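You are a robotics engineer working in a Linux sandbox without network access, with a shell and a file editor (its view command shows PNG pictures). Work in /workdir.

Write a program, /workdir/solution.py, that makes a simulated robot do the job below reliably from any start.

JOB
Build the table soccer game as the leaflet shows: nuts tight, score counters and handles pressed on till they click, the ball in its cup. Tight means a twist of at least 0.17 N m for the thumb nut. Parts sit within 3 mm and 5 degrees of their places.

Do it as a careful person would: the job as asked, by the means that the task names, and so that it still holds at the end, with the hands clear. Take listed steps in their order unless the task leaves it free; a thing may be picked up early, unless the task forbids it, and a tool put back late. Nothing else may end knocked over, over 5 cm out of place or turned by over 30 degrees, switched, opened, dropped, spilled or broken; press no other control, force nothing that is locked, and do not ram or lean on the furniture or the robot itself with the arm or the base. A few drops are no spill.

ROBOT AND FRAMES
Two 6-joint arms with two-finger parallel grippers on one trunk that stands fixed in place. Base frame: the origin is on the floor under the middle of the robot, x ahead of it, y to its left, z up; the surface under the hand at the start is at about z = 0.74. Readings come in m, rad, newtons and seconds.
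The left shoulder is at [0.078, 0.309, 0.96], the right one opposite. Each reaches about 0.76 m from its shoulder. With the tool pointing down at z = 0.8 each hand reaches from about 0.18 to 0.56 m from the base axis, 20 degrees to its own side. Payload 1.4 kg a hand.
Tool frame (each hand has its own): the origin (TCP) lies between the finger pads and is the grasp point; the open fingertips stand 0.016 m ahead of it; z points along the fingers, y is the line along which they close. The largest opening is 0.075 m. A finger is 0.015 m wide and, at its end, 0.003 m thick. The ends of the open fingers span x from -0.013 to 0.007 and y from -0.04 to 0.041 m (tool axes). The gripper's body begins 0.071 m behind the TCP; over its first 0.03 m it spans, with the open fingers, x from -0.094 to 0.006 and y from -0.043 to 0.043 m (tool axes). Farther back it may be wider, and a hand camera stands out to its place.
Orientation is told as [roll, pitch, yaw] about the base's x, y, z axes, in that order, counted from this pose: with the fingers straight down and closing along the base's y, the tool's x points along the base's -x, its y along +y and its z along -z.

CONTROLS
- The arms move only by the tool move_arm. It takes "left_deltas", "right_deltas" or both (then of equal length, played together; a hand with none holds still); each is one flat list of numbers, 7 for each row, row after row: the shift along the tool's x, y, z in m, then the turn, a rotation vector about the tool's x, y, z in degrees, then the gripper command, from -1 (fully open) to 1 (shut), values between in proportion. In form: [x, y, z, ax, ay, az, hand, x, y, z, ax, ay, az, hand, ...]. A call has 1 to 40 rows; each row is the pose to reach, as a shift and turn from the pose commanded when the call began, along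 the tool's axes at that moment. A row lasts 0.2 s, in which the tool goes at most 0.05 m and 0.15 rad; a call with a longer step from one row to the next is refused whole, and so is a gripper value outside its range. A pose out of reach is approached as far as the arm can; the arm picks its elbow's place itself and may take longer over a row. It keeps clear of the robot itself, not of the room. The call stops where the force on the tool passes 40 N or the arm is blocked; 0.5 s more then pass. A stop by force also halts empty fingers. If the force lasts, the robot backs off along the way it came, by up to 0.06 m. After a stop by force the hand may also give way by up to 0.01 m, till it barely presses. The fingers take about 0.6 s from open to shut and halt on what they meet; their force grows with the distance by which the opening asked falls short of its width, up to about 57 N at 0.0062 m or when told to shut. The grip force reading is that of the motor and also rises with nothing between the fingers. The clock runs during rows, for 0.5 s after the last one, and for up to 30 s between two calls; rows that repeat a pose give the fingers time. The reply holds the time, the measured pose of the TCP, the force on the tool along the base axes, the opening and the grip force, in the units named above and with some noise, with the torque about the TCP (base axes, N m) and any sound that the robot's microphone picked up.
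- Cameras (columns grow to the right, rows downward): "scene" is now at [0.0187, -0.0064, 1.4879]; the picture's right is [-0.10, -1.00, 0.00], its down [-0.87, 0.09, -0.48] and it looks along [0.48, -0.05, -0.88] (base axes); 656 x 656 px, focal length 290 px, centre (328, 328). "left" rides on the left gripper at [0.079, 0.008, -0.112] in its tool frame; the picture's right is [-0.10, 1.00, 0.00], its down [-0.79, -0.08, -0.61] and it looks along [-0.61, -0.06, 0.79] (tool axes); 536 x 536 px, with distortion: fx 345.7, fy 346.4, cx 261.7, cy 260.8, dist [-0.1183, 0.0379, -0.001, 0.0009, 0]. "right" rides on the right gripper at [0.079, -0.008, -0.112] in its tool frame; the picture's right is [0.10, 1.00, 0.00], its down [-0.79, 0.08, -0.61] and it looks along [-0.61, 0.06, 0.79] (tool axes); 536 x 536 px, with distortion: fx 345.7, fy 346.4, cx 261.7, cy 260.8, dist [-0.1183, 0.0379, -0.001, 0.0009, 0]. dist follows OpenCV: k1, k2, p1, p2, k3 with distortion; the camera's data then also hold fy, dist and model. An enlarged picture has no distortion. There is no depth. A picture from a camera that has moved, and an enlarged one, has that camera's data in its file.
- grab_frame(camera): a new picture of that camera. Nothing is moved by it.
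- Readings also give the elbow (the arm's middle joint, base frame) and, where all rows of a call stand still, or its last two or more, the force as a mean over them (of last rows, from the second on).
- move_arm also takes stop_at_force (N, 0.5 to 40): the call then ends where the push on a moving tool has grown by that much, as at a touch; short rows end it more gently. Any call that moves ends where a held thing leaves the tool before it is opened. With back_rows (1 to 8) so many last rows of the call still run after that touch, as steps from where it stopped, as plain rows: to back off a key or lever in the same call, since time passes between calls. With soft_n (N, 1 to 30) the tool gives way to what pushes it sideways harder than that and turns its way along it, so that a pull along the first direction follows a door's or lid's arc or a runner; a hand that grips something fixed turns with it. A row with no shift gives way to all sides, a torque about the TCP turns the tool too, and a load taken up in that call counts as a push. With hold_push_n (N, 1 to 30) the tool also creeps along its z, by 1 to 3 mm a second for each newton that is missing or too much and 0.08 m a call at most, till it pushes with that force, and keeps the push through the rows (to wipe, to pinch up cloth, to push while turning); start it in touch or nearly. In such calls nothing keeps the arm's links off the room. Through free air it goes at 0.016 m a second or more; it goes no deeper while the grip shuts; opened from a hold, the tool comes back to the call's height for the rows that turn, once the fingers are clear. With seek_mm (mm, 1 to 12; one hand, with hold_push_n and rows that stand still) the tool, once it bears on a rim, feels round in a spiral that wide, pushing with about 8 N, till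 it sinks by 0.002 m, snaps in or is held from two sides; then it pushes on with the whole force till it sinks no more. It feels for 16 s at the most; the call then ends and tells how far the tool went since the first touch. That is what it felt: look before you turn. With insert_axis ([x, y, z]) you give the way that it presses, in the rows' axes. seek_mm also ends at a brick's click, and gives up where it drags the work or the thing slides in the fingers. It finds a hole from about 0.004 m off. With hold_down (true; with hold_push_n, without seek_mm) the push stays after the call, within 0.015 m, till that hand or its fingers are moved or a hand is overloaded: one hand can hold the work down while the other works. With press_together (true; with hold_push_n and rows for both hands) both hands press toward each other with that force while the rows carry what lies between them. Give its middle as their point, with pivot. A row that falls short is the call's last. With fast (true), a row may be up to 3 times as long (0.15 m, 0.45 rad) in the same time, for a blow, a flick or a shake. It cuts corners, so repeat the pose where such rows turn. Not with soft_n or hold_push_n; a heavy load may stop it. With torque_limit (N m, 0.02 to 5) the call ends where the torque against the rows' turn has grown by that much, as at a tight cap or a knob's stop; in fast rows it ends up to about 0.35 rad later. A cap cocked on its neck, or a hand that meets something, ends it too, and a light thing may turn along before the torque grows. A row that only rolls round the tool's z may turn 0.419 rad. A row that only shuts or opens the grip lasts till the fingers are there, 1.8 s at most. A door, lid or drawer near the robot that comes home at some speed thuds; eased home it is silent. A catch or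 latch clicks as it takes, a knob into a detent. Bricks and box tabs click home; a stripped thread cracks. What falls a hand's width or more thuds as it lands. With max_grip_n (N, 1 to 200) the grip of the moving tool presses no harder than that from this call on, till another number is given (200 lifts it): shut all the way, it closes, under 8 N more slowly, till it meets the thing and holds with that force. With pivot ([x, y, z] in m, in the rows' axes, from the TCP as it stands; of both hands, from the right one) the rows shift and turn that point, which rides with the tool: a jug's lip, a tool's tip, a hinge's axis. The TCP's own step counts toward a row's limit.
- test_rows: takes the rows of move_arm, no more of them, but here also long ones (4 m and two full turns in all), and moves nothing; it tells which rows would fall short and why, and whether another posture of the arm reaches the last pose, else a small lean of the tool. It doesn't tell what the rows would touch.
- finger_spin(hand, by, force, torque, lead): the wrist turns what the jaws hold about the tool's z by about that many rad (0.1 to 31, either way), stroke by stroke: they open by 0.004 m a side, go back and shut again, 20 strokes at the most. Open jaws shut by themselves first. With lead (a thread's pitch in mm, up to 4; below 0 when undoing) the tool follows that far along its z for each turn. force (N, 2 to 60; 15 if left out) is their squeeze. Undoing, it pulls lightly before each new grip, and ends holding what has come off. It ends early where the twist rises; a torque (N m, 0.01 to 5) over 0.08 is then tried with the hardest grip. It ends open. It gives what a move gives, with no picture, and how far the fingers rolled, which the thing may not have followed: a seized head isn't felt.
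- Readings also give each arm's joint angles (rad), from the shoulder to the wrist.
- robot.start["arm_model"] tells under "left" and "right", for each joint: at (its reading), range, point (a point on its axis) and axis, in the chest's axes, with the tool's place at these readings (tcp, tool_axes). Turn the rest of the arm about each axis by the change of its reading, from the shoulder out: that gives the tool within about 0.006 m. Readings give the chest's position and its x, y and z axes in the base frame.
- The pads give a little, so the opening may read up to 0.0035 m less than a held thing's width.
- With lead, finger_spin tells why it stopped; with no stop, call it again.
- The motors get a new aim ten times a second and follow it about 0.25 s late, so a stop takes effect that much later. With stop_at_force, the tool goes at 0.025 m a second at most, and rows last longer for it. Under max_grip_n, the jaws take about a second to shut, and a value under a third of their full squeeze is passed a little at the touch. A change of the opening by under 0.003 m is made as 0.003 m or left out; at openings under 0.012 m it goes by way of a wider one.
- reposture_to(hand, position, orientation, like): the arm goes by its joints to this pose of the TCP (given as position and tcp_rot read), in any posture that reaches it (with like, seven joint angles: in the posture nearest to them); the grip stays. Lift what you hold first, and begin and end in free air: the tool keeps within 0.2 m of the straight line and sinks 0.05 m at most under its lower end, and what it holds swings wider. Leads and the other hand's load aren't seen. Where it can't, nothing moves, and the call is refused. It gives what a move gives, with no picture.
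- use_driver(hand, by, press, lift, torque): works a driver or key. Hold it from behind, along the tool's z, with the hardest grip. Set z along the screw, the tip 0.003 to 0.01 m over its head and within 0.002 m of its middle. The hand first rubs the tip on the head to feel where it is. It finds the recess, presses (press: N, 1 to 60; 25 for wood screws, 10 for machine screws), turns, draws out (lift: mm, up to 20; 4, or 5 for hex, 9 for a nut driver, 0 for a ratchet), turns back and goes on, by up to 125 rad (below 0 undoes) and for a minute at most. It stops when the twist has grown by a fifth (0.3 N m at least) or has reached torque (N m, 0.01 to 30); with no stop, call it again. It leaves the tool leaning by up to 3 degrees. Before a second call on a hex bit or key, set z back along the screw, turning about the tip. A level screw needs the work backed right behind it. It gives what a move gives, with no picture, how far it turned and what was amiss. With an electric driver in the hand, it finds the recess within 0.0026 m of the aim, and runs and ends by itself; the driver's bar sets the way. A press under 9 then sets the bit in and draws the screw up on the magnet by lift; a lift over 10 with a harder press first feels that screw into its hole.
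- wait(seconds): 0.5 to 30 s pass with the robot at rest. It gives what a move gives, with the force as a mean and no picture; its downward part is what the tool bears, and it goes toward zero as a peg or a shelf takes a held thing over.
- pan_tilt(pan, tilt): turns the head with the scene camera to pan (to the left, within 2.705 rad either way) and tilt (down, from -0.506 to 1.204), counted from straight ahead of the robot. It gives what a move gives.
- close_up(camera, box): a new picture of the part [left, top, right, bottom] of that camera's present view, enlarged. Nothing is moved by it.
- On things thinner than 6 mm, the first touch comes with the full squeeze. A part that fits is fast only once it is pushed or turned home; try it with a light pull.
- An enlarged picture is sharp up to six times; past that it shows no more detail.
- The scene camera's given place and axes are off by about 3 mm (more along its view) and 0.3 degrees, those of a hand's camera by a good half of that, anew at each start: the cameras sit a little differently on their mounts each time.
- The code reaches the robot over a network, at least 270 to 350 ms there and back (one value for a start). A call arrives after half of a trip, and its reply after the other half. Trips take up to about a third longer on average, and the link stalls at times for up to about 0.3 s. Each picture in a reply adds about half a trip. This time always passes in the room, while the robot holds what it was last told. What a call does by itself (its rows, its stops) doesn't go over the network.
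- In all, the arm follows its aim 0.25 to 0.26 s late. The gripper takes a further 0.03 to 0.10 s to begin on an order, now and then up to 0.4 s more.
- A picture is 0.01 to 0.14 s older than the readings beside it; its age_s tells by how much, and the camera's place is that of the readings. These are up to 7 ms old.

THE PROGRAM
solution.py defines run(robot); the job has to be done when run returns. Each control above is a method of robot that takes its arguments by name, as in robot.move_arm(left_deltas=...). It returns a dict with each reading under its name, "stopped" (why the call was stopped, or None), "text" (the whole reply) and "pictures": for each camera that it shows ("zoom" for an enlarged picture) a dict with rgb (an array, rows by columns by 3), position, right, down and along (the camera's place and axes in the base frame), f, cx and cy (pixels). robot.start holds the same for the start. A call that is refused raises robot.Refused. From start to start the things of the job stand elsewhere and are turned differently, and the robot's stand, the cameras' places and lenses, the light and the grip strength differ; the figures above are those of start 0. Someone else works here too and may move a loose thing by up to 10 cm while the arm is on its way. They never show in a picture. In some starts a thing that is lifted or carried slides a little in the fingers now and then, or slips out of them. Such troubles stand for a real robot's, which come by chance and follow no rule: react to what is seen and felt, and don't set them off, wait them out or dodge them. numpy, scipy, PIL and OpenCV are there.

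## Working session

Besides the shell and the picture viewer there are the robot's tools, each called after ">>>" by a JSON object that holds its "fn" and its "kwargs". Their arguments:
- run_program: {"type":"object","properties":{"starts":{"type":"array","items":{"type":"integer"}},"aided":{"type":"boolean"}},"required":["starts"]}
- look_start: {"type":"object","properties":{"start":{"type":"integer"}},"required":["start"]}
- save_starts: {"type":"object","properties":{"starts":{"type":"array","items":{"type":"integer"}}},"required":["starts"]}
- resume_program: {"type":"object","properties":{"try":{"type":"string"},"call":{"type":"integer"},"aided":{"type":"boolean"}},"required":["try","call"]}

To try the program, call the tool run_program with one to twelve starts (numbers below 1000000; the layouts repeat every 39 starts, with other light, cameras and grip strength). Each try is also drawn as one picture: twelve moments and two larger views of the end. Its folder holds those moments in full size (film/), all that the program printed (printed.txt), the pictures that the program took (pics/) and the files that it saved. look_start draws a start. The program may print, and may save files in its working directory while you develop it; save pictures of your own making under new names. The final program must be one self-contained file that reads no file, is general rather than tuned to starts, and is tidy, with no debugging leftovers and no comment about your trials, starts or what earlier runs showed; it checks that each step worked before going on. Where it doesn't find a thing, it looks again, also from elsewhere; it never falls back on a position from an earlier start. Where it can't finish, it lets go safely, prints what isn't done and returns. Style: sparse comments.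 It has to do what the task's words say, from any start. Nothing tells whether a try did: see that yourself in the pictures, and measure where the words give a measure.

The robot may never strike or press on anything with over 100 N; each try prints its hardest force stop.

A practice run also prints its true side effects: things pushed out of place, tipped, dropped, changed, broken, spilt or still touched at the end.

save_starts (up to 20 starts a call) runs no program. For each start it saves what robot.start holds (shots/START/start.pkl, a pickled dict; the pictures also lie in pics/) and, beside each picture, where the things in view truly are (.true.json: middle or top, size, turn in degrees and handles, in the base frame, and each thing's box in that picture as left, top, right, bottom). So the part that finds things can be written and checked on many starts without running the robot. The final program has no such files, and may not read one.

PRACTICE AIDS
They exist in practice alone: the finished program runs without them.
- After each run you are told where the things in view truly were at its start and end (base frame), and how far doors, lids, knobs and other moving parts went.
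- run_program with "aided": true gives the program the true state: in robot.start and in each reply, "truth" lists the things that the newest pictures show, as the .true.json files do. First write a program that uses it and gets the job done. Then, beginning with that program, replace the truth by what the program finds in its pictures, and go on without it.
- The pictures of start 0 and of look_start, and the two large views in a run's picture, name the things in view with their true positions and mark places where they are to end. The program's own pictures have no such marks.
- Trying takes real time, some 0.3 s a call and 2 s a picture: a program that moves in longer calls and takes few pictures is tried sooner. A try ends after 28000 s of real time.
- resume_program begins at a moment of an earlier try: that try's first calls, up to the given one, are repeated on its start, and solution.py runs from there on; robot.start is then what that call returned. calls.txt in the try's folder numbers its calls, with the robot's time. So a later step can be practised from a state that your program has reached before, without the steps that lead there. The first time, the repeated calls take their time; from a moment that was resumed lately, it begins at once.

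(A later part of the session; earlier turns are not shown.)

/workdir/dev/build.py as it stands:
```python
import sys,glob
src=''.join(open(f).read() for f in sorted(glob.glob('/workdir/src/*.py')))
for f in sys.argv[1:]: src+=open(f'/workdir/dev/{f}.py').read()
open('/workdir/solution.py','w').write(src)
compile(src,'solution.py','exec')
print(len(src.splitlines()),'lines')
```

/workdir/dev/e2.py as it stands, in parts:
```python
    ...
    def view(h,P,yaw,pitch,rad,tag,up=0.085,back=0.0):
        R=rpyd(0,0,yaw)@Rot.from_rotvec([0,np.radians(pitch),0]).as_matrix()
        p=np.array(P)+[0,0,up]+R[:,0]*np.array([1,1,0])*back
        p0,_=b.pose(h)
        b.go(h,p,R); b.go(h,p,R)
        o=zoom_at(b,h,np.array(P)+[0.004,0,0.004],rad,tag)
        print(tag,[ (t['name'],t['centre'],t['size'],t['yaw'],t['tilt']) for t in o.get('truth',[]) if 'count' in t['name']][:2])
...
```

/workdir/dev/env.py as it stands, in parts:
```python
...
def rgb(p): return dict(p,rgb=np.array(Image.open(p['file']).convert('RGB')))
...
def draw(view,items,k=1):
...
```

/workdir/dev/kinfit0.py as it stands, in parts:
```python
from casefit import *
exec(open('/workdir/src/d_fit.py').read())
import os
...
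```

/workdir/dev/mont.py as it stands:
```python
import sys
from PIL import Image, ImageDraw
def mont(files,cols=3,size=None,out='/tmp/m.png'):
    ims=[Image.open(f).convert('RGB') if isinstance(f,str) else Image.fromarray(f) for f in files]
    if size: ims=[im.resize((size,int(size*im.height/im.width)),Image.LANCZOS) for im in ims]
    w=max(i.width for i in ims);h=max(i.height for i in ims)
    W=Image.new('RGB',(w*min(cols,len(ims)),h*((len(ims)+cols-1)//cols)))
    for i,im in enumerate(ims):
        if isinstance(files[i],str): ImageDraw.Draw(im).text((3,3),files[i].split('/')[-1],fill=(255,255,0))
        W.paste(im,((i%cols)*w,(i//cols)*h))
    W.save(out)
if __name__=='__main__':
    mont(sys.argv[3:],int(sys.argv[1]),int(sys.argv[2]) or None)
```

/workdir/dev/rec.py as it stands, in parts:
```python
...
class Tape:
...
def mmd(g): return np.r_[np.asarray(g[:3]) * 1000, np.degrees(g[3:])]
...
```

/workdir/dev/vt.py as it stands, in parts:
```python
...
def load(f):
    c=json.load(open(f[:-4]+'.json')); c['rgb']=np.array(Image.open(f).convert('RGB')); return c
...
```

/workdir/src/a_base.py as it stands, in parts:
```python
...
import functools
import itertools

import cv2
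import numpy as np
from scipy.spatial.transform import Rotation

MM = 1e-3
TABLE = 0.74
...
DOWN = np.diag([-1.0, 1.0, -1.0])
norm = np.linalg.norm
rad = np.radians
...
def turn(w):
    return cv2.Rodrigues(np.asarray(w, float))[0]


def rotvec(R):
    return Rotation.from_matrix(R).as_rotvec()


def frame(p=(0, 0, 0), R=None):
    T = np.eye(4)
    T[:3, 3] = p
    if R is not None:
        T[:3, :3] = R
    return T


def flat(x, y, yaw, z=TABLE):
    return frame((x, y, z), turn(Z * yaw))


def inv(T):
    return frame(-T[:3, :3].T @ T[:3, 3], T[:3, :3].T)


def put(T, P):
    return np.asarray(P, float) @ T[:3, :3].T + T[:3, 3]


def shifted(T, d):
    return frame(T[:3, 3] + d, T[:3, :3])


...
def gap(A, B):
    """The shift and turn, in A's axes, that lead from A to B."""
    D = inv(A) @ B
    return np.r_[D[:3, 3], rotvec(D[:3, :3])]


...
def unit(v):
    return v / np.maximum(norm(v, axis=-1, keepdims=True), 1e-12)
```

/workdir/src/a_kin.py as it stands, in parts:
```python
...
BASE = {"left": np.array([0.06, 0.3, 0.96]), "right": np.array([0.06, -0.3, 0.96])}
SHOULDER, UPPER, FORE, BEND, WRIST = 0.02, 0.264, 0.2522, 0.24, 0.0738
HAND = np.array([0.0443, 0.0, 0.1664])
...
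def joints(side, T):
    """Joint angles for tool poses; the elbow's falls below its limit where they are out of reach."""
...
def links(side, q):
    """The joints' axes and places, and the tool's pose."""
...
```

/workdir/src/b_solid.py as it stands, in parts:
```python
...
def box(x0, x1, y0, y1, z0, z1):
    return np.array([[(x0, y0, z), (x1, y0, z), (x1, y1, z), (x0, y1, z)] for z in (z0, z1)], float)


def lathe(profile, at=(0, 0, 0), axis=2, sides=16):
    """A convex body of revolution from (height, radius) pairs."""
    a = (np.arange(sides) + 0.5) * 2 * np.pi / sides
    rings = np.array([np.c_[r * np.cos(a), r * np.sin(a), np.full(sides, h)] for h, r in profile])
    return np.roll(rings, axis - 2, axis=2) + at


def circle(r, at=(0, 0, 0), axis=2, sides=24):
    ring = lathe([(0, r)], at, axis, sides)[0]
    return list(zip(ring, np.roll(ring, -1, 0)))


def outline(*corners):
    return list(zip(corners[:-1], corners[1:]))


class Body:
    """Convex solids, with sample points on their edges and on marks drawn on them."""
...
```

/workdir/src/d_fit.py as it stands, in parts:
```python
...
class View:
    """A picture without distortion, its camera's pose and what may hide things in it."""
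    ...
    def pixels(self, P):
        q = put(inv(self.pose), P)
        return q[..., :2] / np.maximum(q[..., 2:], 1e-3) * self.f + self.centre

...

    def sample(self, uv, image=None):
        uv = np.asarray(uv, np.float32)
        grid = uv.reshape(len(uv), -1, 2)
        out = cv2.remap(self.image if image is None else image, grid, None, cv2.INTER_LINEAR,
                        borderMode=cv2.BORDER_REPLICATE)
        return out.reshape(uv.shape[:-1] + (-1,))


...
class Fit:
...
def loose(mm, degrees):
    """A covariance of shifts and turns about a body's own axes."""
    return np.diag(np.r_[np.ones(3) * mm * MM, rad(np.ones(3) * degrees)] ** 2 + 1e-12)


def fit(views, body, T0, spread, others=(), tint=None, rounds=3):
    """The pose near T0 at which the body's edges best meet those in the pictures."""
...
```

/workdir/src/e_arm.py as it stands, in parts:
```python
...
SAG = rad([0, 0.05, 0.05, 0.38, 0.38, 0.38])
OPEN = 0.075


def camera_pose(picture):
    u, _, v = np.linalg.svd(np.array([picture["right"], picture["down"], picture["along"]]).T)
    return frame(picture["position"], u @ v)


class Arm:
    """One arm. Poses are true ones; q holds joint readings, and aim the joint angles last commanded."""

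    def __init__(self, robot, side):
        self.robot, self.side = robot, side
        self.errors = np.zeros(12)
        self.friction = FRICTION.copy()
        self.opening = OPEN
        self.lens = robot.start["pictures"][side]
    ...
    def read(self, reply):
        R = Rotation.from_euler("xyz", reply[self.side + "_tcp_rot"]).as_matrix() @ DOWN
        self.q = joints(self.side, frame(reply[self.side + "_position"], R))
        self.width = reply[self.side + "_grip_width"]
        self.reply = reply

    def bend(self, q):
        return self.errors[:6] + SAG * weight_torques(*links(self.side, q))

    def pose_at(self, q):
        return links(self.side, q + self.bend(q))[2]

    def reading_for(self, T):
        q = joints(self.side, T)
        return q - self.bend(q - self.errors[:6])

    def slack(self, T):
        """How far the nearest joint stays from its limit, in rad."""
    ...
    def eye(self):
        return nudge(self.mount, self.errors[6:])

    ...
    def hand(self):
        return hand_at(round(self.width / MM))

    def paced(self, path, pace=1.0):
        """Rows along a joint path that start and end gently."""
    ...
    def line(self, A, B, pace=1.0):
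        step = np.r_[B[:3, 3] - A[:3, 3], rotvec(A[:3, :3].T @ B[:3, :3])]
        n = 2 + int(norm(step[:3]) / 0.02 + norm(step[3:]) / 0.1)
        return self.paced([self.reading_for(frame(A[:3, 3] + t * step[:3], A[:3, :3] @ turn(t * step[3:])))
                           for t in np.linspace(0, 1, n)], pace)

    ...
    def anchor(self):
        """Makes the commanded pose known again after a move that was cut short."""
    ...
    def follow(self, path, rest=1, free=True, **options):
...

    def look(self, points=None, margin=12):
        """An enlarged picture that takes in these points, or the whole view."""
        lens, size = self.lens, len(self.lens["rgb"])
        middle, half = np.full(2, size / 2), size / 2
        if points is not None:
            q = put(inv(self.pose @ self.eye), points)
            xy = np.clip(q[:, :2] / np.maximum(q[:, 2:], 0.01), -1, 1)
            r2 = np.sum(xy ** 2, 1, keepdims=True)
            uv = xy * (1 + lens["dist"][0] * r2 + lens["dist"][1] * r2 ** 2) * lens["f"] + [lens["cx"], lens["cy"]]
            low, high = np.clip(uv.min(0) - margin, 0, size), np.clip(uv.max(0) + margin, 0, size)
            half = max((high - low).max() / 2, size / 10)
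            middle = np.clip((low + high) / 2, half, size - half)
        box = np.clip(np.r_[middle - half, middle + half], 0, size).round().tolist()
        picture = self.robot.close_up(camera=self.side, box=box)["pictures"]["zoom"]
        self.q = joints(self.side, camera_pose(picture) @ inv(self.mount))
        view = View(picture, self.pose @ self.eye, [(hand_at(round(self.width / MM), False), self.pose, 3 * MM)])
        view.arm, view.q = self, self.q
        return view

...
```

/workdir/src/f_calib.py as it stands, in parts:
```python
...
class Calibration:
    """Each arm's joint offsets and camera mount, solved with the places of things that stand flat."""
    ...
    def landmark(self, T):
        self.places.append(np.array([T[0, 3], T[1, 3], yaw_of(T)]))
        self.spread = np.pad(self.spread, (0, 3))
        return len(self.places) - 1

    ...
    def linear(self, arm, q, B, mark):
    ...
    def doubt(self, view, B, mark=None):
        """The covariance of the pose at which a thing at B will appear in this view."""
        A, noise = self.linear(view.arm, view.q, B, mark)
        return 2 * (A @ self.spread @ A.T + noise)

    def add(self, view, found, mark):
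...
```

View /tmp/m.png

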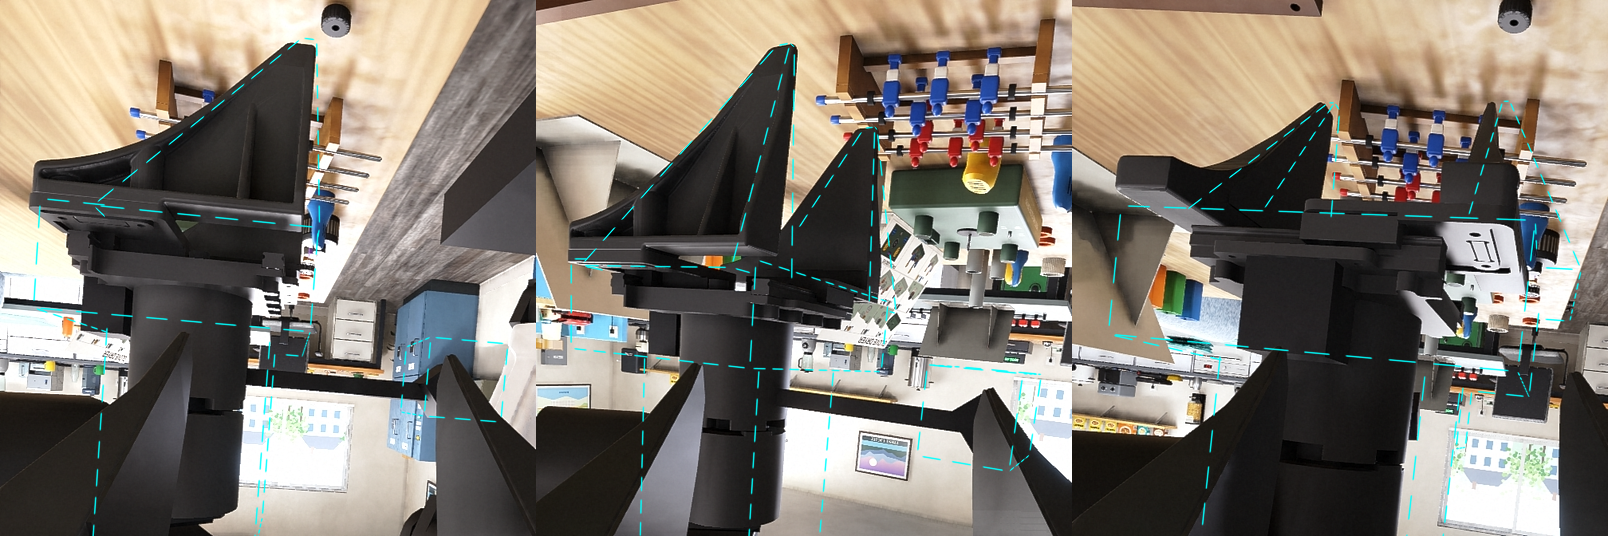

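```bash
cd /workdir
cat > src/c_parts.py <<'E'


@functools.lru_cache(None)
def hand_at(width, camera=True):
    """Fingers, gripper body and camera in the tool's frame, at this opening."""
    solids = [box(-96, 6, -45, 45, -100, -62), box(-78, -10, -34, 34, -240, -100)]
    solids += [box(-10, 98, -24, 24, -134, -98)] * camera
    for s in (1, -1):
        def ring(z, x0, x1, thick):
            inner, outer = s * width / 2, s * (width / 2 + thick)
            return [(x0, inner, z), (x1, inner, z), (x1, outer, z), (x0, outer, z)]
        solids += [[ring(16, -12, 2, 3), ring(-25, -52, 4, 16)],
                   [ring(-25, -52, 4, 16), ring(-48, -96, 5, 26), ring(-71, -96, 6, 26)]]
    return Body(solids, step=10)


def sphere(r, at, sides=16):
    return lathe([(r * np.sin(a), r * np.cos(a)) for a in np.linspace(-1.35, 1.35, sides // 2)], at, sides=sides)


def slotted_wall(span, slots, bottom, top):
    cuts = [-span] + [x + e * 3.8 for x in slots for e in (-1, 1)] + [span]
    return [box(-span, span, 83, 95, 0, bottom)] + [box(a, b, 83, 95, bottom, top) for a, b in zip(cuts[::2], cuts[1::2])]


def mirrored(solids, *axes):
    for axis in axes:
        solids = solids + [np.asarray(s) * (1 - 2 * np.eye(3)[axis]) for s in solids]
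    return solids


SLOTS = (-100, -34, 34, 100)
CUP = (-163.8, -68)


def case_body():
    z = 10.2
    solids = [box(-150, 150, -83, 83, 0, 10), lathe([(28, 12.8), (35.7, 12.8)], (*CUP, 0))]
    solids += mirrored(slotted_wall(150, SLOTS, 47, 54), 1)
    solids += mirrored([box(150, 172.5, -40, 40, 0, 10), box(172.5, 175.5, -40, 40, 0, 17.5)], 0)
    solids += mirrored([box(138, 150, 31, 83, 0, 54), lathe([(54, 3), (76.5, 3), (78, 2)], (132, 89, 0), sides=12),
                        lathe([(54, 2.3), (62, 1.5)], (144, 42, 0), sides=12)], 0, 1)
    marks = circle(7.9, (*CUP, 35.7))
    stripes = outline((132, 76.7, z), (-132, 76.7, z), (-132, -76.7, z), (132, -76.7, z), (132, 76.7, z))
    stripes += [((0, -76.7, z), (0, 76.7, z))] + circle(24.4, (0, 0, z), sides=48)
    for s in (1, -1):
        stripes += outline((s * 132, 39.5, z), (s * 99.9, 39.5, z), (s * 99.9, -39.5, z), (s * 132, -39.5, z))
        marks += [((s * 138, -83, z), (s * 138, 83, z)), ((-138, s * 83, z), (138, s * 83, z))]
    return Body(solids, marks, stripes)


def goal_body():
    solids = [box(12, 15, -27.2, 27.2, 0, 40), box(-15, 12, -27.2, 27.2, 37, 40), box(-15, -12, -27.2, 27.2, 30, 37)]
    solids += mirrored([box(-15, 15, 27.2, 30, 0, 40), box(-2, 1.2, 30, 36, 0, 40)], 1)
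    net = outline(*[(x, y, 40.2) for x, y in ((-9.6, 22.8), (9.6, 22.8), (9.6, -22.8), (-9.6, -22.8), (-9.6, 22.8))])
    return Body([s - [0, 0, 20] for s in solids], np.array(net) - [0, 0, 20], step=3)


def rod_solids(men):
    """The coloured solids and the others; the bare end points along y."""
    painted = [lathe([(-122, 4), (-113, 4)], axis=1, sides=12)]
    plain = [lathe([(-113, 3), (149.5, 3)], axis=1, sides=12)] + mirrored([lathe([(63, 6), (69, 6)], axis=1, sides=12)], 1)
    for y in ((-46, 0, 46) if men == 3 else (-28, 28)):
        painted += [box(-4.9, 4.9, y - 7.3, y + 7.3, -11.7, 6.9), sphere(5, (0, y, 13), 10),
                    box(-3.7, 3.7, y - 5.6, y + 5.6, -35.6, -30)]
        plain += [box(-3.8, 3.8, y - 5.5, y + 5.5, -30, -11.7)]
    return painted, plain


def counter_solids():
    painted = [box(-6.5, 6.5, -48, 48, 0, 9)] + mirrored([box(-4, 4, 29, 33, 9, 23)], 1)
    beads = [lathe([(y - 3, 4.5), (y - 1.5, 5.8), (y + 1.5, 5.8), (y + 3, 4.5)], (0, 0, 17), 1, 10) for y in range(-14, 15, 7)]
    return painted + beads[::2], beads[1::2]
E
cat > src/c_tints.py <<'E'


# ---------------------------------------------------------------- colours, each from 0 to 1

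def above(x, level, soft):
    return np.clip((x - level) / soft + 0.5, 0, 1)


def ratios(c):
    r, g, b = np.moveaxis(c + 6, -1, 0)
    return np.log(r / g), np.log(g / b), c.max(-1)


def green(c):
    rg, gb, light = ratios(c)
    return above(-rg, 0.2, 0.1) * above(gb, 0.1, 0.1) * above(light, 35, 10)


def red(c):
    rg, gb, light = ratios(c)
    return above(rg, 0.75, 0.2) * above(rg - 2 * gb, 0.2, 0.2) * above(light, 55, 20)


def blue(c):
    rg, gb, light = ratios(c)
    return above(-rg - gb, 0.5, 0.2) * above(-gb, 0.2, 0.1) * above(light, 45, 20)
E
python3 - <<'E'
import sys; sys.path.insert(0,'/workdir/dev')
import glob,numpy as np
from PIL import Image
from mont import mont
fs=[f'/workdir/shots/{i}/pics/000_right.png' for i in range(0,27)]
import os
fs=[f if os.path.exists(f) else glob.glob(f'/workdir/shots/{i}/pics/*right.png')[0] for i,f in enumerate(fs)]
mont([np.array(Image.open(f).convert('RGB'))[:330] for f in fs[:24]],6,266)
E
```

```text
(no output)
```

View /tmp/m.png

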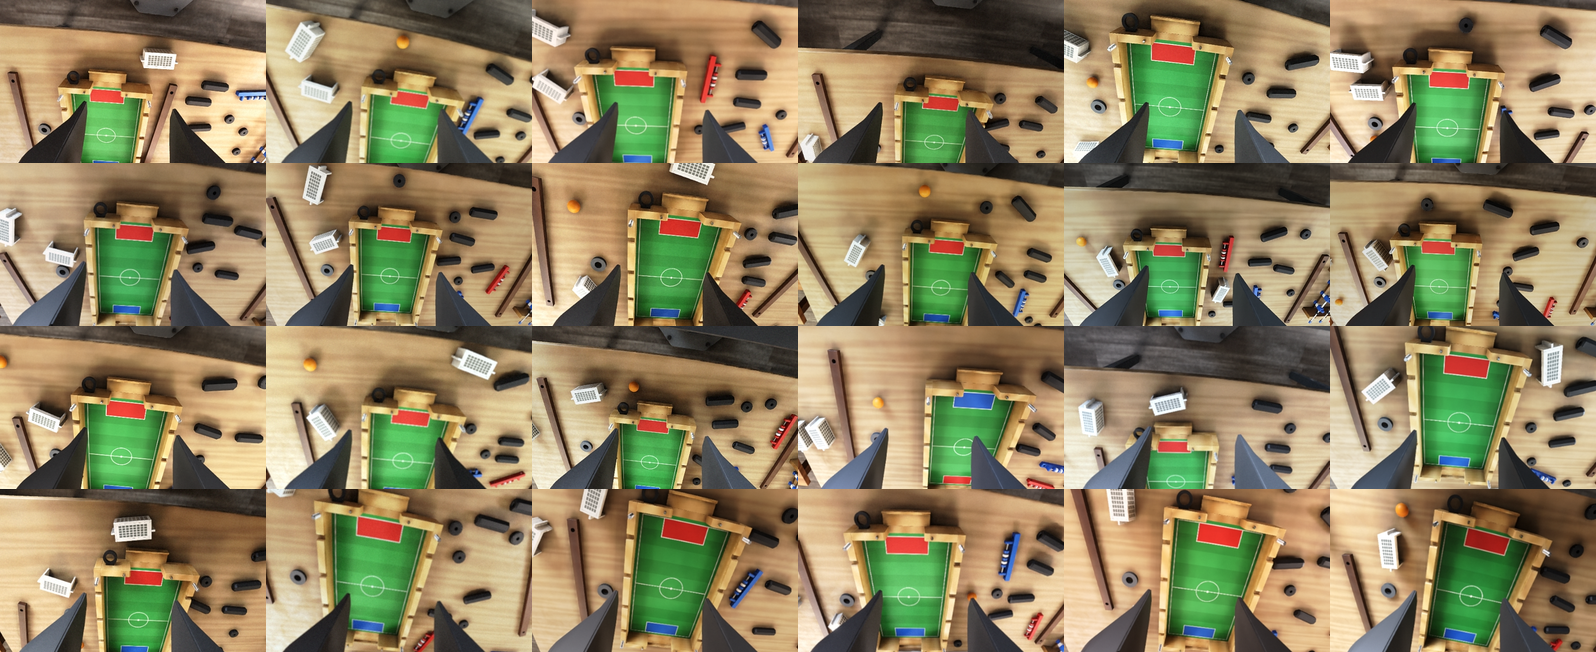

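```bash
cd /workdir && cat >> src/c_tints.py <<'E'


def dark(c):
    rg, gb, light = ratios(c)
    return above(-light, -125, 30) * above(-np.abs(rg + gb), -0.25, 0.15) * above(-np.abs(rg), -0.18, 0.1)


def white(c):
    rg, gb, light = ratios(c)
    return above(light, 120, 40) * above(-np.abs(rg + gb), -0.2, 0.1) * above(-np.abs(rg), -0.15, 0.1)


def brown(c):
    rg, gb, light = ratios(c)
    return above(rg - gb, 0.1, 0.1) * above(rg, 0.2, 0.1) * above(-rg, -0.8, 0.2) * above(-light, -170, 40)


def orange(c):
    rg, gb, light = ratios(c)
    return above(gb, 0.85, 0.25) * above(rg, 0.2, 0.1) * above(light, 140, 40)
E
cat > src/c_types.py <<'E'


# ---------------------------------------------------------------- kinds of things

CELL, CORNER, GRID = 0.0025, np.array([0.1, -0.7]), (300, 570)
CELLS = np.stack(np.meshgrid(*map(np.arange, GRID), indexing="ij"), -1) * CELL + CORNER
HALF = {axis: turn(np.pi * v) for axis, v in zip("xyz", (X, Y, Z))}


class Kind:
    """A body, its coloured patches, the ways it can lie, and the turns that leave it the same."""

    def __init__(self, name, body, patches, rests=((0, 0, 0),), twins=(), yaws=24):
        self.name, self.body, self.yaws = name, body, yaws
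        self.patches = [(tint, body.solids if solids is None else [s * MM for s in solids]) for tint, solids in patches]
        self.tint = self.patches[0][0] if patches[0][1] is None else None
        self.twins = [np.eye(4)] + [frame(R=R) for R in twins]
        self.rests = [frame(Z * -(body.corners @ turn(rad(w))[2]).min(), turn(rad(w))) for w in rests]
        self.radius = norm(body.corners, axis=1).max()

    def headings(self, rest):
        up = self.rests[rest][2, :3]
        repeats = sum(np.allclose(S[:3, :3] @ up, up) for S in self.twins)
        return np.arange(max(self.yaws // repeats, 1)) * 2 * np.pi / self.yaws

    @functools.lru_cache(600)
    def stencils(self, rest, yaw):
        """For each colour: its height, and weights that favour it on the body and not beside it."""
        T, half, result = flat(0, 0, yaw, 0) @ self.rests[rest], int(self.radius / CELL) + 5, []
        for tint, solids in self.patches:
            mask, solids = np.zeros((2 * half + 1,) * 2, np.uint8), [put(T, s.reshape(-1, 3)) for s in solids]
            for s in solids:
                cv2.fillConvexPoly(mask, cv2.convexHull(np.int32((s[:, 1::-1] / CELL + half) * 8)), 1, shift=3)
            band = cv2.dilate(mask, np.ones((7, 7))) - cv2.dilate(mask, np.ones((3, 3)))
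            level = 0.75 * np.median([s[:, 2].max() for s in solids]) + 0.25 * min(s[:, 2].min() for s in solids)
            result.append((tint, level, np.float32(mask / mask.sum() - 0.8 * band / band.sum()) / len(self.patches)))
        return result


def rod_kind(team, men):
    painted, plain = rod_solids(men)
    return Kind(f"{team.__name__} {'attack' if men == 3 else 'defense'} rod", Body(painted + plain),
                [(team, painted)], [(0, 86, 0), (0, -86, 0)], yaws=60)


def counter_kind(team):
    painted, plain = counter_solids()
    return Kind(f"{team.__name__} score counter", Body(painted + plain, circle(2.6, (0, 42, 9.1)) + circle(2.6, (0, -42, 9.1)), step=3),
                [(team, painted)], [(0, 0, 0), (0, 90, 0)], [HALF["z"]], 48)


def rack_kinds():
    wood = mirrored(slotted_wall(90, RACKED, 42, 49), 1) + mirrored([box(31, 40, -83, 83, 0, 7)], 0)
    rods = [[[s + [x, 0, 45] for s in group] for group in rod_solids(men)] for x, men in zip(RACKED, (3, 2, 2, 3))]
    full = Body(wood + [s for rod in rods for group in rod for s in group], step=5)
    patches = [(blue, rods[0][0] + rods[1][0]), (red, rods[2][0] + rods[3][0])]
    return Kind("rack", Body(wood), patches), Kind("rack", full, patches, yaws=60)


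RACKED = (-67.5, -22.5, 22.5, 67.5)
RACK, FULL_RACK = rack_kinds()
CASE = Kind("case", case_body(), [(green, [box(-138, 138, -83, 83, 9, 10)]), (red, [box(-132, -100, -39, 39, 9, 10)]),
                                  (blue, [box(100, 132, -39, 39, 9, 10)])], yaws=60)
GOAL = Kind("goal", goal_body(), [(white, None)], [(0, 0, 0), (0, 90, 0), (0, -90, 0), (180, 0, 0)])
RODS = [rod_kind(blue, 3), rod_kind(blue, 2), rod_kind(red, 2), rod_kind(red, 3)]
RAIL = Kind("side rail", Body([box(-150, 150, -9, 9, -6, 6)],
                              [e for x in (132, -132) for z in (6.05, -6.05) for e in circle(3.7, (x, 0, z))]),
            [(brown, None)], [(0, 0, 0), (90, 0, 0)], HALF.values(), 90)
NUT = Kind("thumb nut", Body([lathe([(-6, 11.6), (-5, 12.3), (4.5, 12.3), (6, 11)], sides=24)],
                             circle(3.35, (0, 0, 6.05)) + circle(3.35, (0, 0, -6.05)), step=2),
           [(dark, None)], yaws=1)
RING = Kind("ring", Body([lathe([(-5, 16.5), (5, 16.5)], sides=24)], circle(8, (0, 0, 5.05)), step=2), [(dark, None)], yaws=1)
HANDLE = Kind("handle", Body([lathe([(-31, 8.6), (-27.7, 10.84), (27.7, 10.84), (31, 8.6)], axis=1, sides=8)], step=2),
              [(dark, None)], twins=[turn(Y * k * np.pi / 4) for k in range(1, 8)])
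COUNTERS = [counter_kind(red), counter_kind(blue)]
BALL = Kind("ball", Body([sphere(11.1, (0, 0, 0), 24)], step=2), [(orange, None)], yaws=1)
E
python3 - <<'E'
import re
p='/workdir/src/d_fit.py'; s=open(p).read()
s=s.replace('''    def sample(self, uv, image=None):
        uv = np.asarray(uv, np.float32)
        grid = uv.reshape(len(uv), -1, 2)
        out = cv2.remap(self.image if image is None else image, grid, None, cv2.INTER_LINEAR,
                        borderMode=cv2.BORDER_REPLICATE)
        return out.reshape(uv.shape[:-1] + (-1,))
''','''    def sample(self, uv):
        grid = np.float32(uv).reshape(len(uv), -1, 2)
        out = cv2.remap(self.image, grid, None, cv2.INTER_LINEAR, borderMode=cv2.BORDER_REPLICATE)
        return out.reshape(uv.shape[:-1] + (-1,))

    def shadow(self, bodies):
        """Which pixels are covered by these bodies, each grown by its margin."""
        mask = np.zeros(self.rgb.shape[:2], np.uint8)
        for body, T, grow in bodies:
            for solid in body.solids:
                q = put(inv(self.pose) @ T, solid.reshape(-1, 3))
                if q[:, 2].max() > 0.02:
                    uv = np.clip(q[:, :2] / np.maximum(q[:, 2:], 0.02) * self.f + self.centre, -3000, 3000)
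                    hull = cv2.convexHull(np.int32(uv * 8))
                    cv2.fillConvexPoly(mask, hull, 1, shift=3)
                    if grow > 0:
                        width = 2 * grow * self.f / max(q[:, 2].mean(), 0.05)
                        cv2.polylines(mask, [hull], True, 1, int(width) + 1, shift=3)
        return mask > 0

    def from_above(self, values, level, far=0.62):
        """Pixel values laid out on the table's grid, as if they lay at this height."""
        lens = np.array([[self.f, 0, self.centre[0]], [0, self.f, self.centre[1]], [0, 0, 1]])
        grid = np.array([[0, CELL, CORNER[0]], [CELL, 0, CORNER[1]], [0, 0, TABLE + level], [0, 0, 1]])
        H = lens @ inv(self.pose)[:3] @ grid
        plan = cv2.warpPerspective(np.float32(values), H, GRID[::-1], flags=cv2.INTER_LINEAR | cv2.WARP_INVERSE_MAP)
        depth = H[2, 0] * np.arange(GRID[1]) + H[2, 1] * np.arange(GRID[0])[:, None] + H[2, 2]
        return plan * ((depth > 0.05) & (depth < far))
''')
open(p,'w').write(s)
E
cat > src/g_find.py <<'E'


# ---------------------------------------------------------------- finding things by colour

def spot(view, kind, free, rests=None, least=0.4, count=6):
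    """Rough poses, the best first, at which a kind's colours show in the free pixels."""
    found = []
    for rest in range(len(kind.rests)) if rests is None else rests:
        plans = [view.from_above(tint(view.image) * free, level) for tint, level, _ in kind.stencils(rest, 0.0)]
        at = np.argwhere(sum(plans) > 0.6)
        if len(at) < 12:
            continue
        low, high = np.maximum(at.min(0) - 20, 0), at.max(0) + 20
        plans = [plan[low[0]:high[0], low[1]:high[1]] for plan in plans]
        yaws = kind.headings(rest)
        scores = np.array([sum(cv2.filter2D(plan, -1, stencil, borderType=cv2.BORDER_CONSTANT)
                               for plan, (*_, stencil) in zip(plans, kind.stencils(rest, yaw))) for yaw in yaws])
        best = scores.max(0)
        for i, j in np.argwhere((best > least) & (best == cv2.dilate(best, np.ones((13, 13))))):
            pose = flat(*CELLS[low[0] + i, low[1] + j], yaws[scores[:, i, j].argmax()]) @ kind.rests[rest]
            found.append((best[i, j], pose))
    return sorted(found, key=lambda f: -f[0])[:count]


def find_landmark(view, kind, others=()):
    """The case or the full rack, in a picture whose camera may be some degrees off."""
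    best = Fit(None)
    for _, T in spot(view, kind, ~view.shadow(view.screens), least=0.2, count=3):
        sight = T[:3, :3].T @ (T[:3, 3] - view.pose[:3, 3])
        spread = loose(4, 3.5)
        spread[:3, :3] += np.outer(sight, sight) * 0.04 ** 2
        found = fit([view], kind.body, T, spread, others, rounds=2)
        found = fit([view], kind.body, found.pose, spread / 2, others)
        best = max(best, found, key=lambda f: f.score * (f.count > 100))
        if best.score > 0.65:
            break
    return best
E
cat > dev/t.py <<'E'
from env import *
class R0:
    def __init__(s,st): s.start=st
def startview(st,side):
    arm=Arm(R0(st),side); p=st['pictures'][side]
    K=np.array([[p['f'],0,p['cx']-.5],[0,p['fy'],p['cy']-.5],[0,0,1]]); K2=np.array([[313,0,267.5],[0,313,267.5],[0,0,1]])
    im=cv2.undistort(p['rgb'],K,np.array(p['dist']),None,K2)
    return View(dict(rgb=im,f=313,cx=268,cy=268),camera_pose(p),[(hand_at(75,False),arm.pose,.003)])
ims=[]
for i in range(27):
    st=pickle.load(open(f'/workdir/shots/{i}/start.pkl','rb'))
    v=startview(st,'right'); t=time.time(); s=spot(v,CASE,~v.shadow(v.screens),least=.2,count=2); f=find_landmark(v,CASE); t1=time.time()-t
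    v=startview(st,'left'); t=time.time(); s2=spot(v,FULL_RACK,~v.shadow(v.screens),least=.1,count=2); g=find_landmark(v,FULL_RACK)
    print(i,np.round([a for a,_ in s],2),round(f.score,2),round(t1,1),'| rack',np.round([a for a,_ in s2],2),round(g.score,2),round(g.count),round(time.time()-t,1))
    ims.append(draw(v,[(FULL_RACK.body,g.pose)] if g.pose is not None else [])[:380])
mont(ims[:24],6,266)
E
cd dev && OMP_NUM_THREADS=1 python3 t.py
```

```text
0 [0.64] 0.89 1.6 | rack [0.38 0.24] 0.8 270 1.7
1 [0.66 0.26] 0.85 1.5 | rack [0.45 0.25] 0.7 393 1.8
2 [0.66 0.23] 0.87 1.3 | rack [0.57 0.31] 0.74 520 0.9
3 [0.64] 0.88 1.1 | rack [0.21 0.19] 0.67 147 1.1
4 [0.73] 0.86 1.3 | rack [0.46 0.23] 0.72 490 1.1
5 [0.58] 0.87 1.1 | rack [0.49 0.26] 0.78 509 1.1
6 [0.67 0.23] 0.85 1.5 | rack [0.12 0.12] 0.0 0 0.7
7 [0.77] 0.86 1.6 | rack [0.42 0.25] 0.69 346 1.3
8 [0.75 0.21] 0.86 1.2 | rack [0.59 0.31] 0.72 417 0.9
9 [0.75] 0.85 1.1 | rack [0.23 0.19] 0.65 209 0.9
10 [0.47 0.22] 0.83 1.8 | rack [0.45 0.28] 0.78 312 1.2
11 [0.69] 0.87 2.0 | rack [0.53 0.29] 0.78 483 1.4
12 [0.64] 0.87 1.4 | rack [0.27 0.24] 0.66 274 1.5
13 [0.72] 0.83 1.5 | rack [0.47 0.29] 0.78 426 1.2
14 [0.69 0.22] 0.88 1.7 | rack [0.54 0.33] 0.67 290 1.4
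15 [0.57] 0.89 1.5 | rack [0.24 0.23] 0.82 206 1.0
16 [0.41] 0.89 1.1 | rack [0.66 0.37] 0.72 341 1.1
17 [0.73] 0.85 1.2 | rack [0.28 0.22] 0.76 276 1.2
18 [0.67 0.23] 0.86 1.4 | rack [0.27 0.26] 0.81 209 1.2
19 [0.71 0.21] 0.85 1.5 | rack [0.13 0.12] 0.0 0 0.8
20 [0.81 0.28] 0.86 1.3 | rack [0.59 0.32] 0.77 453 1.2
21 [0.63 0.25] 0.85 1.7 | rack [0.4  0.22] 0.8 272 1.0
22 [0.73] 0.84 1.0 | rack [0.23 0.17] 0.7 210 0.9
23 [0.64] 0.85 1.3 | rack [0.44 0.25] 0.79 351 1.0
24 [0.67] 0.89 1.2 | rack [0.56 0.32] 0.79 395 0.9
25 [0.77] 0.84 1.3 | rack [0.31 0.23] 0.76 365 1.3
26 [0.63 0.22] 0.84 1.8 | rack [0.33 0.19] 0.76 365 1.2
```

View /tmp/m.png

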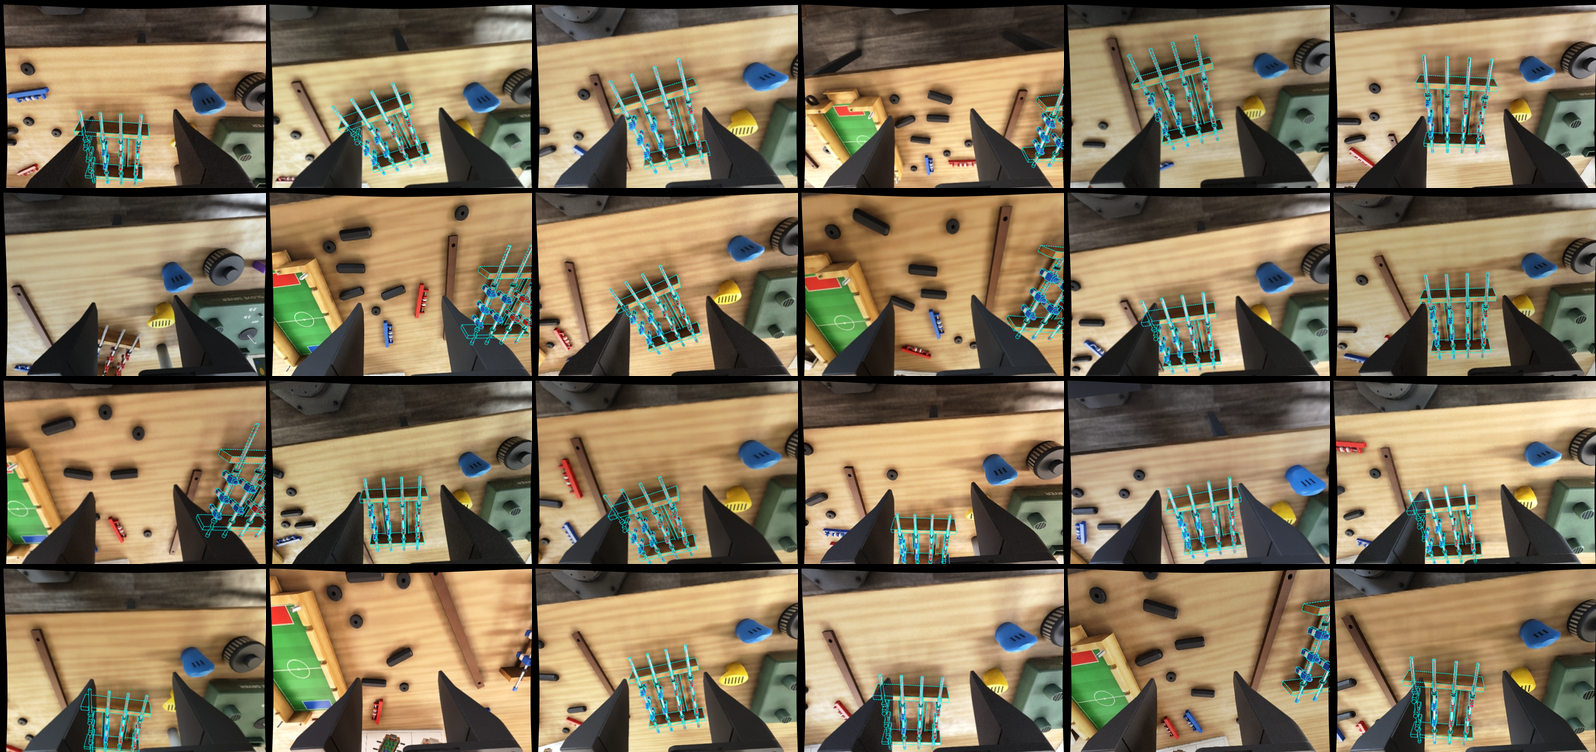

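```bash
cd /workdir && python3 - <<'E'
p='/workdir/src/e_arm.py'; s=open(p).read()
a=s.index('    def look(self'); 
s=s[:a]+'''    def lifted(self, T, rise):
        """This pose raised, and drawn toward the shoulder as far as the reach demands."""
        T = shifted(T, Z * rise)
        for _ in range(12):
            if joints(self.side, T)[2] - BEND - max(self.errors[2], 0) > 0.12:
                break
            T = shifted(T, unit((BASE[self.side] - put(T, -HAND)) * [1, 1, 0]) * 0.004)
        return T

    def bulk(self):
        """The bodies that make up this arm where it stands."""
        axes, at, T = links(self.side, self.q + self.bend(self.q))
        limbs = [frame(a, np.transpose([unit(b - a), axes[1], np.cross(unit(b - a), axes[1])]))
                 for a, b in (at[1:3], at[2:4])]
        return [(self.hand, T, 8 * MM)] + [(LIMB, L, 8 * MM) for L in limbs]

    def snap(self, points=None, margin=12):
        """An enlarged picture that takes in these points, or the whole view."""
        lens, size = self.lens, len(self.lens["rgb"])
        middle, half = np.full(2, size / 2), size / 2
        if points is not None:
            q = put(inv(self.pose @ self.eye), points)
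            xy = np.clip(q[:, :2] / np.maximum(q[:, 2:], 0.01), -1, 1)
            r2 = np.sum(xy ** 2, 1, keepdims=True)
            uv = xy * (1 + lens["dist"][0] * r2 + lens["dist"][1] * r2 ** 2) * lens["f"] + [lens["cx"], lens["cy"]]
            low, high = np.clip(uv.min(0) - margin, 0, size), np.clip(uv.max(0) + margin, 0, size)
            half = max((high - low).max() / 2, size / 10)
            middle = np.clip((low + high) / 2, half, size - half)
        box = np.clip(np.r_[middle - half, middle + half], 0, size).round().tolist()
        picture = self.robot.close_up(camera=self.side, box=box)["pictures"]["zoom"]
        self.q = joints(self.side, camera_pose(picture) @ inv(self.mount))
        return picture

    def viewpoints(self, target, distance, slants=(0, 15, 30, 45, 55), yaws=range(-180, 180, 15)):
        """Tool poses from which the camera sees a point clear of the fingers, the handiest first."""
        ray = np.array([-np.sin(rad(18)), 0, np.cos(rad(18))])
        R = np.array([turn(Z * rad(yaw)) @ turn(Y * rad(18 - slant)) @ DOWN for slant in slants for yaw in yaws])
        T = np.tile(np.eye(4), (len(R), 1, 1))
        T[:, :3, :3], T[:, :3, 3] = R, target - R @ (ray * distance + self.mount[:3, 3])
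        cost = norm((joints(self.side, T) - self.q) * [1.5, 1, 1, 1, 1, 1], axis=1)
        cost += np.repeat(slants, len(yaws)) / 25
        T = T[np.argsort(cost)]
        return T[(self.slack(T) > 0.08) & roomy(self.side, T)]
'''
s=s.replace('''OPEN = 0.075
''','''OPEN = 0.075
LIMB = Body([box(-45, 300, -50, 50, -50, 80)], step=100)
''')
s=s.replace('''class Arm:''','''def roomy(side, T):
    """Whether the hand and its camera keep away from the robot's own body."""
    points = T @ np.array([[0, 0.09, -0.0443], [0, 0, 0], [0, -0.115, -0.17], [1, 1, 1]])
    x, y = points[..., 0, :], points[..., 1, :]
    return np.all((np.hypot(x - BASE[side][0], y - BASE[side][1]) > 0.15) & (x > 0.15), -1)


class Arm:''')
open(p,'w').write(s)
E
cat > src/h_scene.py <<'E'


# ---------------------------------------------------------------- the scene

CRUISE = TABLE + 0.105
PARK = {"left": frame((0.3, 0.44, 0.97), DOWN), "right": frame((0.3, -0.44, 0.97), DOWN)}


class Trouble(Exception):
    pass


class Thing:
    def __init__(self, kind, pose):
        self.kind, self.body, self.pose = kind, kind.body, pose

    def points(self, margin=0.0):
        low, high = self.body.low - margin, self.body.high + margin
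        return put(self.pose, list(itertools.product(*zip(low, high))))


class Scene:
    """What is known of the table, and the ways to learn more."""

    def __init__(self, robot):
        self.arms = self.left, self.right = Arm(robot, "left"), Arm(robot, "right")
        self.calibration = Calibration(self.arms)
        self.things, self.album = [], []
        self.heights = np.zeros(GRID, np.float32)
        self.seen = np.zeros(GRID, np.float32)

    def other(self, arm):
        return self.right if arm is self.left else self.left

    def view(self, arm, q, picture, width, bulk):
        T = arm.pose_at(q)
        view = View(picture, T @ arm.eye, [(hand_at(round(width / MM), False), T, 2 * MM), *bulk])
        view.arm, view.q = arm, q
        return view

    def look(self, arm, points=None, keep=False):
        picture = arm.snap(points)
        shot = arm, arm.q, picture, arm.width, self.other(arm).bulk()
        self.album += [shot] * keep
        return self.view(*shot)

    def headroom(self, T, points):
        """How far these points of the tool stay above the cruising height and above all that is tall."""
        P = put(T, points)
        i, j = np.clip(np.rint((P[:, :2] - CORNER) / CELL).astype(int), 0, np.array(GRID) - 1).T
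        return (P[:, 2] - np.maximum(CRUISE, TABLE + self.heights[i, j] + 0.025)).min()

    def travel(self, arm, T, load=(), rest=2):
        """Up, across and down to a pose; load holds points of what is carried, in the tool's frame."""
        points = np.r_[arm.hand.corners, np.reshape(load, (-1, 3))]

        def raised(T):
            return arm.lifted(T, max(-self.headroom(T, points), 0))

        A, A2, B2 = arm.pose, raised(arm.pose), raised(T)
        path = [arm.reading_for(raised(arm.pose_at(q))) for q in np.linspace(*map(arm.reading_for, (A2, B2)), 12)]
        path = arm.paced(path)
        if norm(gap(A, A2)) > 0.003:
            path = arm.line(A, A2) + path
        if norm(gap(T, B2)) > 0.003:
            path += arm.line(B2, T)
        if not arm.exact and self.headroom(A, points) > 0:
            arm.anchor()
        if not arm.follow(path, rest=rest):
            raise Trouble("a move was cut short")

    def park(self, arm):
        if norm(gap(arm.pose, PARK[arm.side])[:3]) > 0.06:
            self.travel(arm, PARK[arm.side], rest=0)

    def discover(self, arm, kind, places):
        """Looks for a landmark from here, and then over each of these places."""
        for place in [None, *places]:
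            if place is not None:
                self.travel(arm, arm.viewpoints(np.array([*place, TABLE]), 0.36, (15, 30))[0])
            view = self.look(arm, keep=True)
            found = find_landmark(view, kind)
            if found.score > 0.6 and found.count > 250:
                mark = self.calibration.landmark(found.pose)
                self.calibration.add(view, found, mark)
                return mark
        raise Trouble(f"the {kind.name} was not found")

    def calibrate(self, arm, marks, count):
        """Looks at the landmarks from the postures that tell most about the arm's errors."""
        calibration, done = self.calibration, []
        for _ in range(count):
            offers = []
            for (mark, kind), (distance, x) in itertools.product(marks, ((0.25, -0.08), (0.3, 0.04), (0.38, 0), (0.45, 0))):
                B = calibration.pose(mark)
                for T in arm.viewpoints(B[:3, 3] + [x, 0, 0.03], distance, (0, 20, 40, 55), range(-180, 180, 30)):
                    q = arm.reading_for(T)
                    if self.headroom(T, arm.hand.corners) > 0.03 and all(np.abs(q - p).max() > 0.35 for p in done):
                        A, noise = calibration.linear(arm, q, B, mark)
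                        gain = np.linalg.slogdet(np.eye(6) + np.linalg.solve(noise + loose(0.3, 0.1), A @ calibration.spread @ A.T))[1]
                        offers.append((gain - 0.6 * np.abs(q - arm.q).max(), T, mark, kind))
            if not offers:
                return
            _, T, mark, kind = max(offers, key=lambda offer: offer[0])
            self.travel(arm, T)
            done.append(arm.q)
            view, B = self.look(arm, keep=True), calibration.pose(mark)
            found = fit([view], kind.body, B, calibration.doubt(view, B, mark))
            if found.score < 0.62:
                found = max(found, find_landmark(view, kind), key=lambda f: f.score)
            if found.score > 0.6 and found.count > 150:
                calibration.add(view, found, mark)
            log(arm.side, kind.name, mmd(gap(B, found.pose)), round(found.score, 2), round(found.count))

    def coverage(self, arm, T, P):
        q = np.einsum("nij,npi->npj", (T @ arm.eye)[:, :3, :3], P - (T @ arm.eye)[:, None, :3, 3])
        height, far = (T @ arm.eye)[:, 2, 3, None] - TABLE, norm(q, axis=2)
        x, y = q[..., 0] / np.abs(q[..., 2]), q[..., 1] / np.abs(q[..., 2])
        return (q[..., 2] > 0) & (np.abs(x) < 0.7) & (y > -0.72) & (y < -0.08) & (far < 0.47) & (height > 0.62 * far)

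    def sweep(self, arm, wanted, most):
        """Yields pictures that between them cover the wanted cells, as far as this arm can see them."""
        P = np.c_[CELLS[::8, ::8].reshape(-1, 2), np.full(CELLS[::8, ::8, 0].size, TABLE)]
        weight = np.float32(wanted[::8, ::8].ravel())
        P, weight = P[weight > 0], weight[weight > 0]
        targets = np.unique(np.round(P / 0.1), axis=0) * [0.1, 0.1, 0] + Z * TABLE
        T = np.array([T for p in targets for T in arm.viewpoints(p, 0.31, (5, 25, 40), range(-180, 180, 45))
                      if self.headroom(T, arm.hand.corners) > 0.02]).reshape(-1, 4, 4)
        covers = np.array([self.coverage(arm, t[None], P)[0] for t in T])
        for _ in range(most if len(T) else 0):
            gain = covers @ weight
            best = np.argmax(gain / (1.5 + np.abs(joints(arm.side, T) - arm.q).max(1)))
            if gain[best] < min(12, 0.2 * len(P)):
                return
            self.travel(arm, T[best])
            weight = weight * np.where(covers[best], 0.0, 1)
            yield self.look(arm, keep=True)
E
cat > dev/x3.py <<'E'
def run(robot):
    robot = Tape(robot)
    S = Scene(robot); L, R = S.arms; cal = S.calibration
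    S.park(L)
    case = S.discover(R, CASE, [(0.45, -0.15), (0.45, -0.35), (0.45, 0.0)])
    S.calibrate(R, [(case, CASE)], 7)
    print(np.degrees(R.errors[:6]), mmd(R.errors[6:]), cal.places[case] * [1000, 1000, 57.3], robot.t)
    def unseen():
        w = (CELLS[..., 0] > 0.15) & (np.minimum(*(norm(CELLS - BASE[s][:2], axis=2) for s in BASE)) < 0.76) & (np.abs(CELLS[..., 1]) < 0.62)
        P = np.c_[CELLS.reshape(-1, 2), np.full(w.size, TABLE)]
        for arm, q, *_ in S.album: w &= ~S.coverage(arm, arm.pose_at(q)[None], P)[0].reshape(GRID)
        return w
    print(len(list(S.sweep(R, unseen() & (CELLS[..., 1] < 0), 8))), robot.t)
    S.park(R)
    rack = S.discover(L, FULL_RACK, [(0.42, 0.42), (0.58, 0.42), (0.45, 0.2)])
    S.calibrate(L, [(case, CASE), (rack, FULL_RACK)], 9)
    print(np.degrees(L.errors[:6]), mmd(L.errors[6:]), cal.places[case] * [1000, 1000, 57.3], cal.places[rack] * [1000, 1000, 57.3], robot.t)
    print(np.degrees(R.errors[:6]), mmd(R.errors[6:]))
    print(len(list(S.sweep(L, unseen(), 8))), robot.t)
    S.park(L)
    pickle.dump(dict(errors=[a.errors for a in S.arms], places=cal.places, album=[(a.side, q, p, w, [(T, g) for _, T, g in b]) for a, q, p, w, b in S.album]), open('survey.pkl', 'wb'))
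E
cat >> dev/rec.py <<'E'
def log(*a): print(*a)
E
python3 - <<'E'
p='/workdir/src/a_base.py'; s=open(p).read()
s=s.replace('import itertools\n','import itertools\nimport os\n\nos.environ.setdefault("OMP_NUM_THREADS", "1")\n') if False else s
open(p,'w').write(s)
E
python3 dev/build.py rec x3; cd dev; cat > t.py <<'E'
from env import *
exec(open('x3.py').read())
class Fake:
    replay=True
    class Refused(Exception): pass
    def __init__(s): s.start=pickle.load(open('/workdir/shots/5/start.pkl','rb'))
S=Scene(Fake()); R=S.right
S.travel=lambda arm,T: (setattr(arm,'q',arm.reading_for(T)),print(mmd(np.r_[T[:3,3],rotvec(T[:3,:3]@DOWN)]),np.degrees(arm.q)))
S.look=lambda *a,**k: None
w = (CELLS[..., 0] > 0.15) & (np.minimum(*(norm(CELLS - BASE[s][:2], axis=2) for s in BASE)) < 0.76) & (np.abs(CELLS[..., 1]) < 0.62)
t=time.time(); print(len(list(S.sweep(R,w&(CELLS[...,1]<0),12))),time.time()-t)
print(R.bulk()[1][1], roomy('right',PARK['right']),R.slack(PARK['right']))
E
OMP_NUM_THREADS=1 python3 t.py; env | grep -i thread
```

```text
1069 lines
[ 360.73 -192.37  918.53    0.     -7.      0.  ] [ 18.35  14.27 101.    57.42  -2.2  -18.23]
[ 407.63 -460.73  918.53   -5.5    -5.5   -89.88] [-27.95  26.4   84.11  65.47  -6.19 -61.88]
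[ 515.86 -192.37  902.29    0.    -22.      0.  ] [ 13.91  34.37  76.5   46.76  -5.18 -12.93]
[224.16 -92.37 921.2    0.    13.     0.  ] [ 40.31  15.24 103.62  70.63   8.4  -39.58]
[ 277.63 -266.84  918.53   -2.75   -6.64  -44.94] [  4.    -8.08 124.87  58.12  -5.28 -48.79]
[ 545.9  -435.11  902.29   -8.64  -20.85  -44.43] [-14.31  45.3   57.8   56.73 -11.05 -28.83]
[ 545.9  -235.11  902.29   -8.64  -20.85  -44.43] [  9.63  45.02  57.82  63.05 -17.83 -52.56]
[ 545.9  -135.11  902.29   -8.64  -20.85  -44.43] [ 20.91  57.52  34.71  77.46 -20.04 -64.26]
[ 545.9  -535.11  902.29   -8.64  -20.85  -44.43] [-25.05  57.97  34.69  65.47  -7.36 -18.6 ]
[ 222.48 -511.69  921.2     5.1    12.32  -44.8 ] [-50.76  21.5   95.32  75.62  -1.3    5.61]
[ 492.37 -139.27  918.53    5.5    -5.5    89.88] [23.1  47.24 49.88 79.28  6.44 66.74]
11 0.1119074821472168
[[ 0.68 -0.39 -0.62  0.08]
 [ 0.29  0.92 -0.26 -0.29]
 [ 0.67  0.    0.74  0.96]
 [ 0.    0.    0.    1.  ]] True 0.24368316992595762
```

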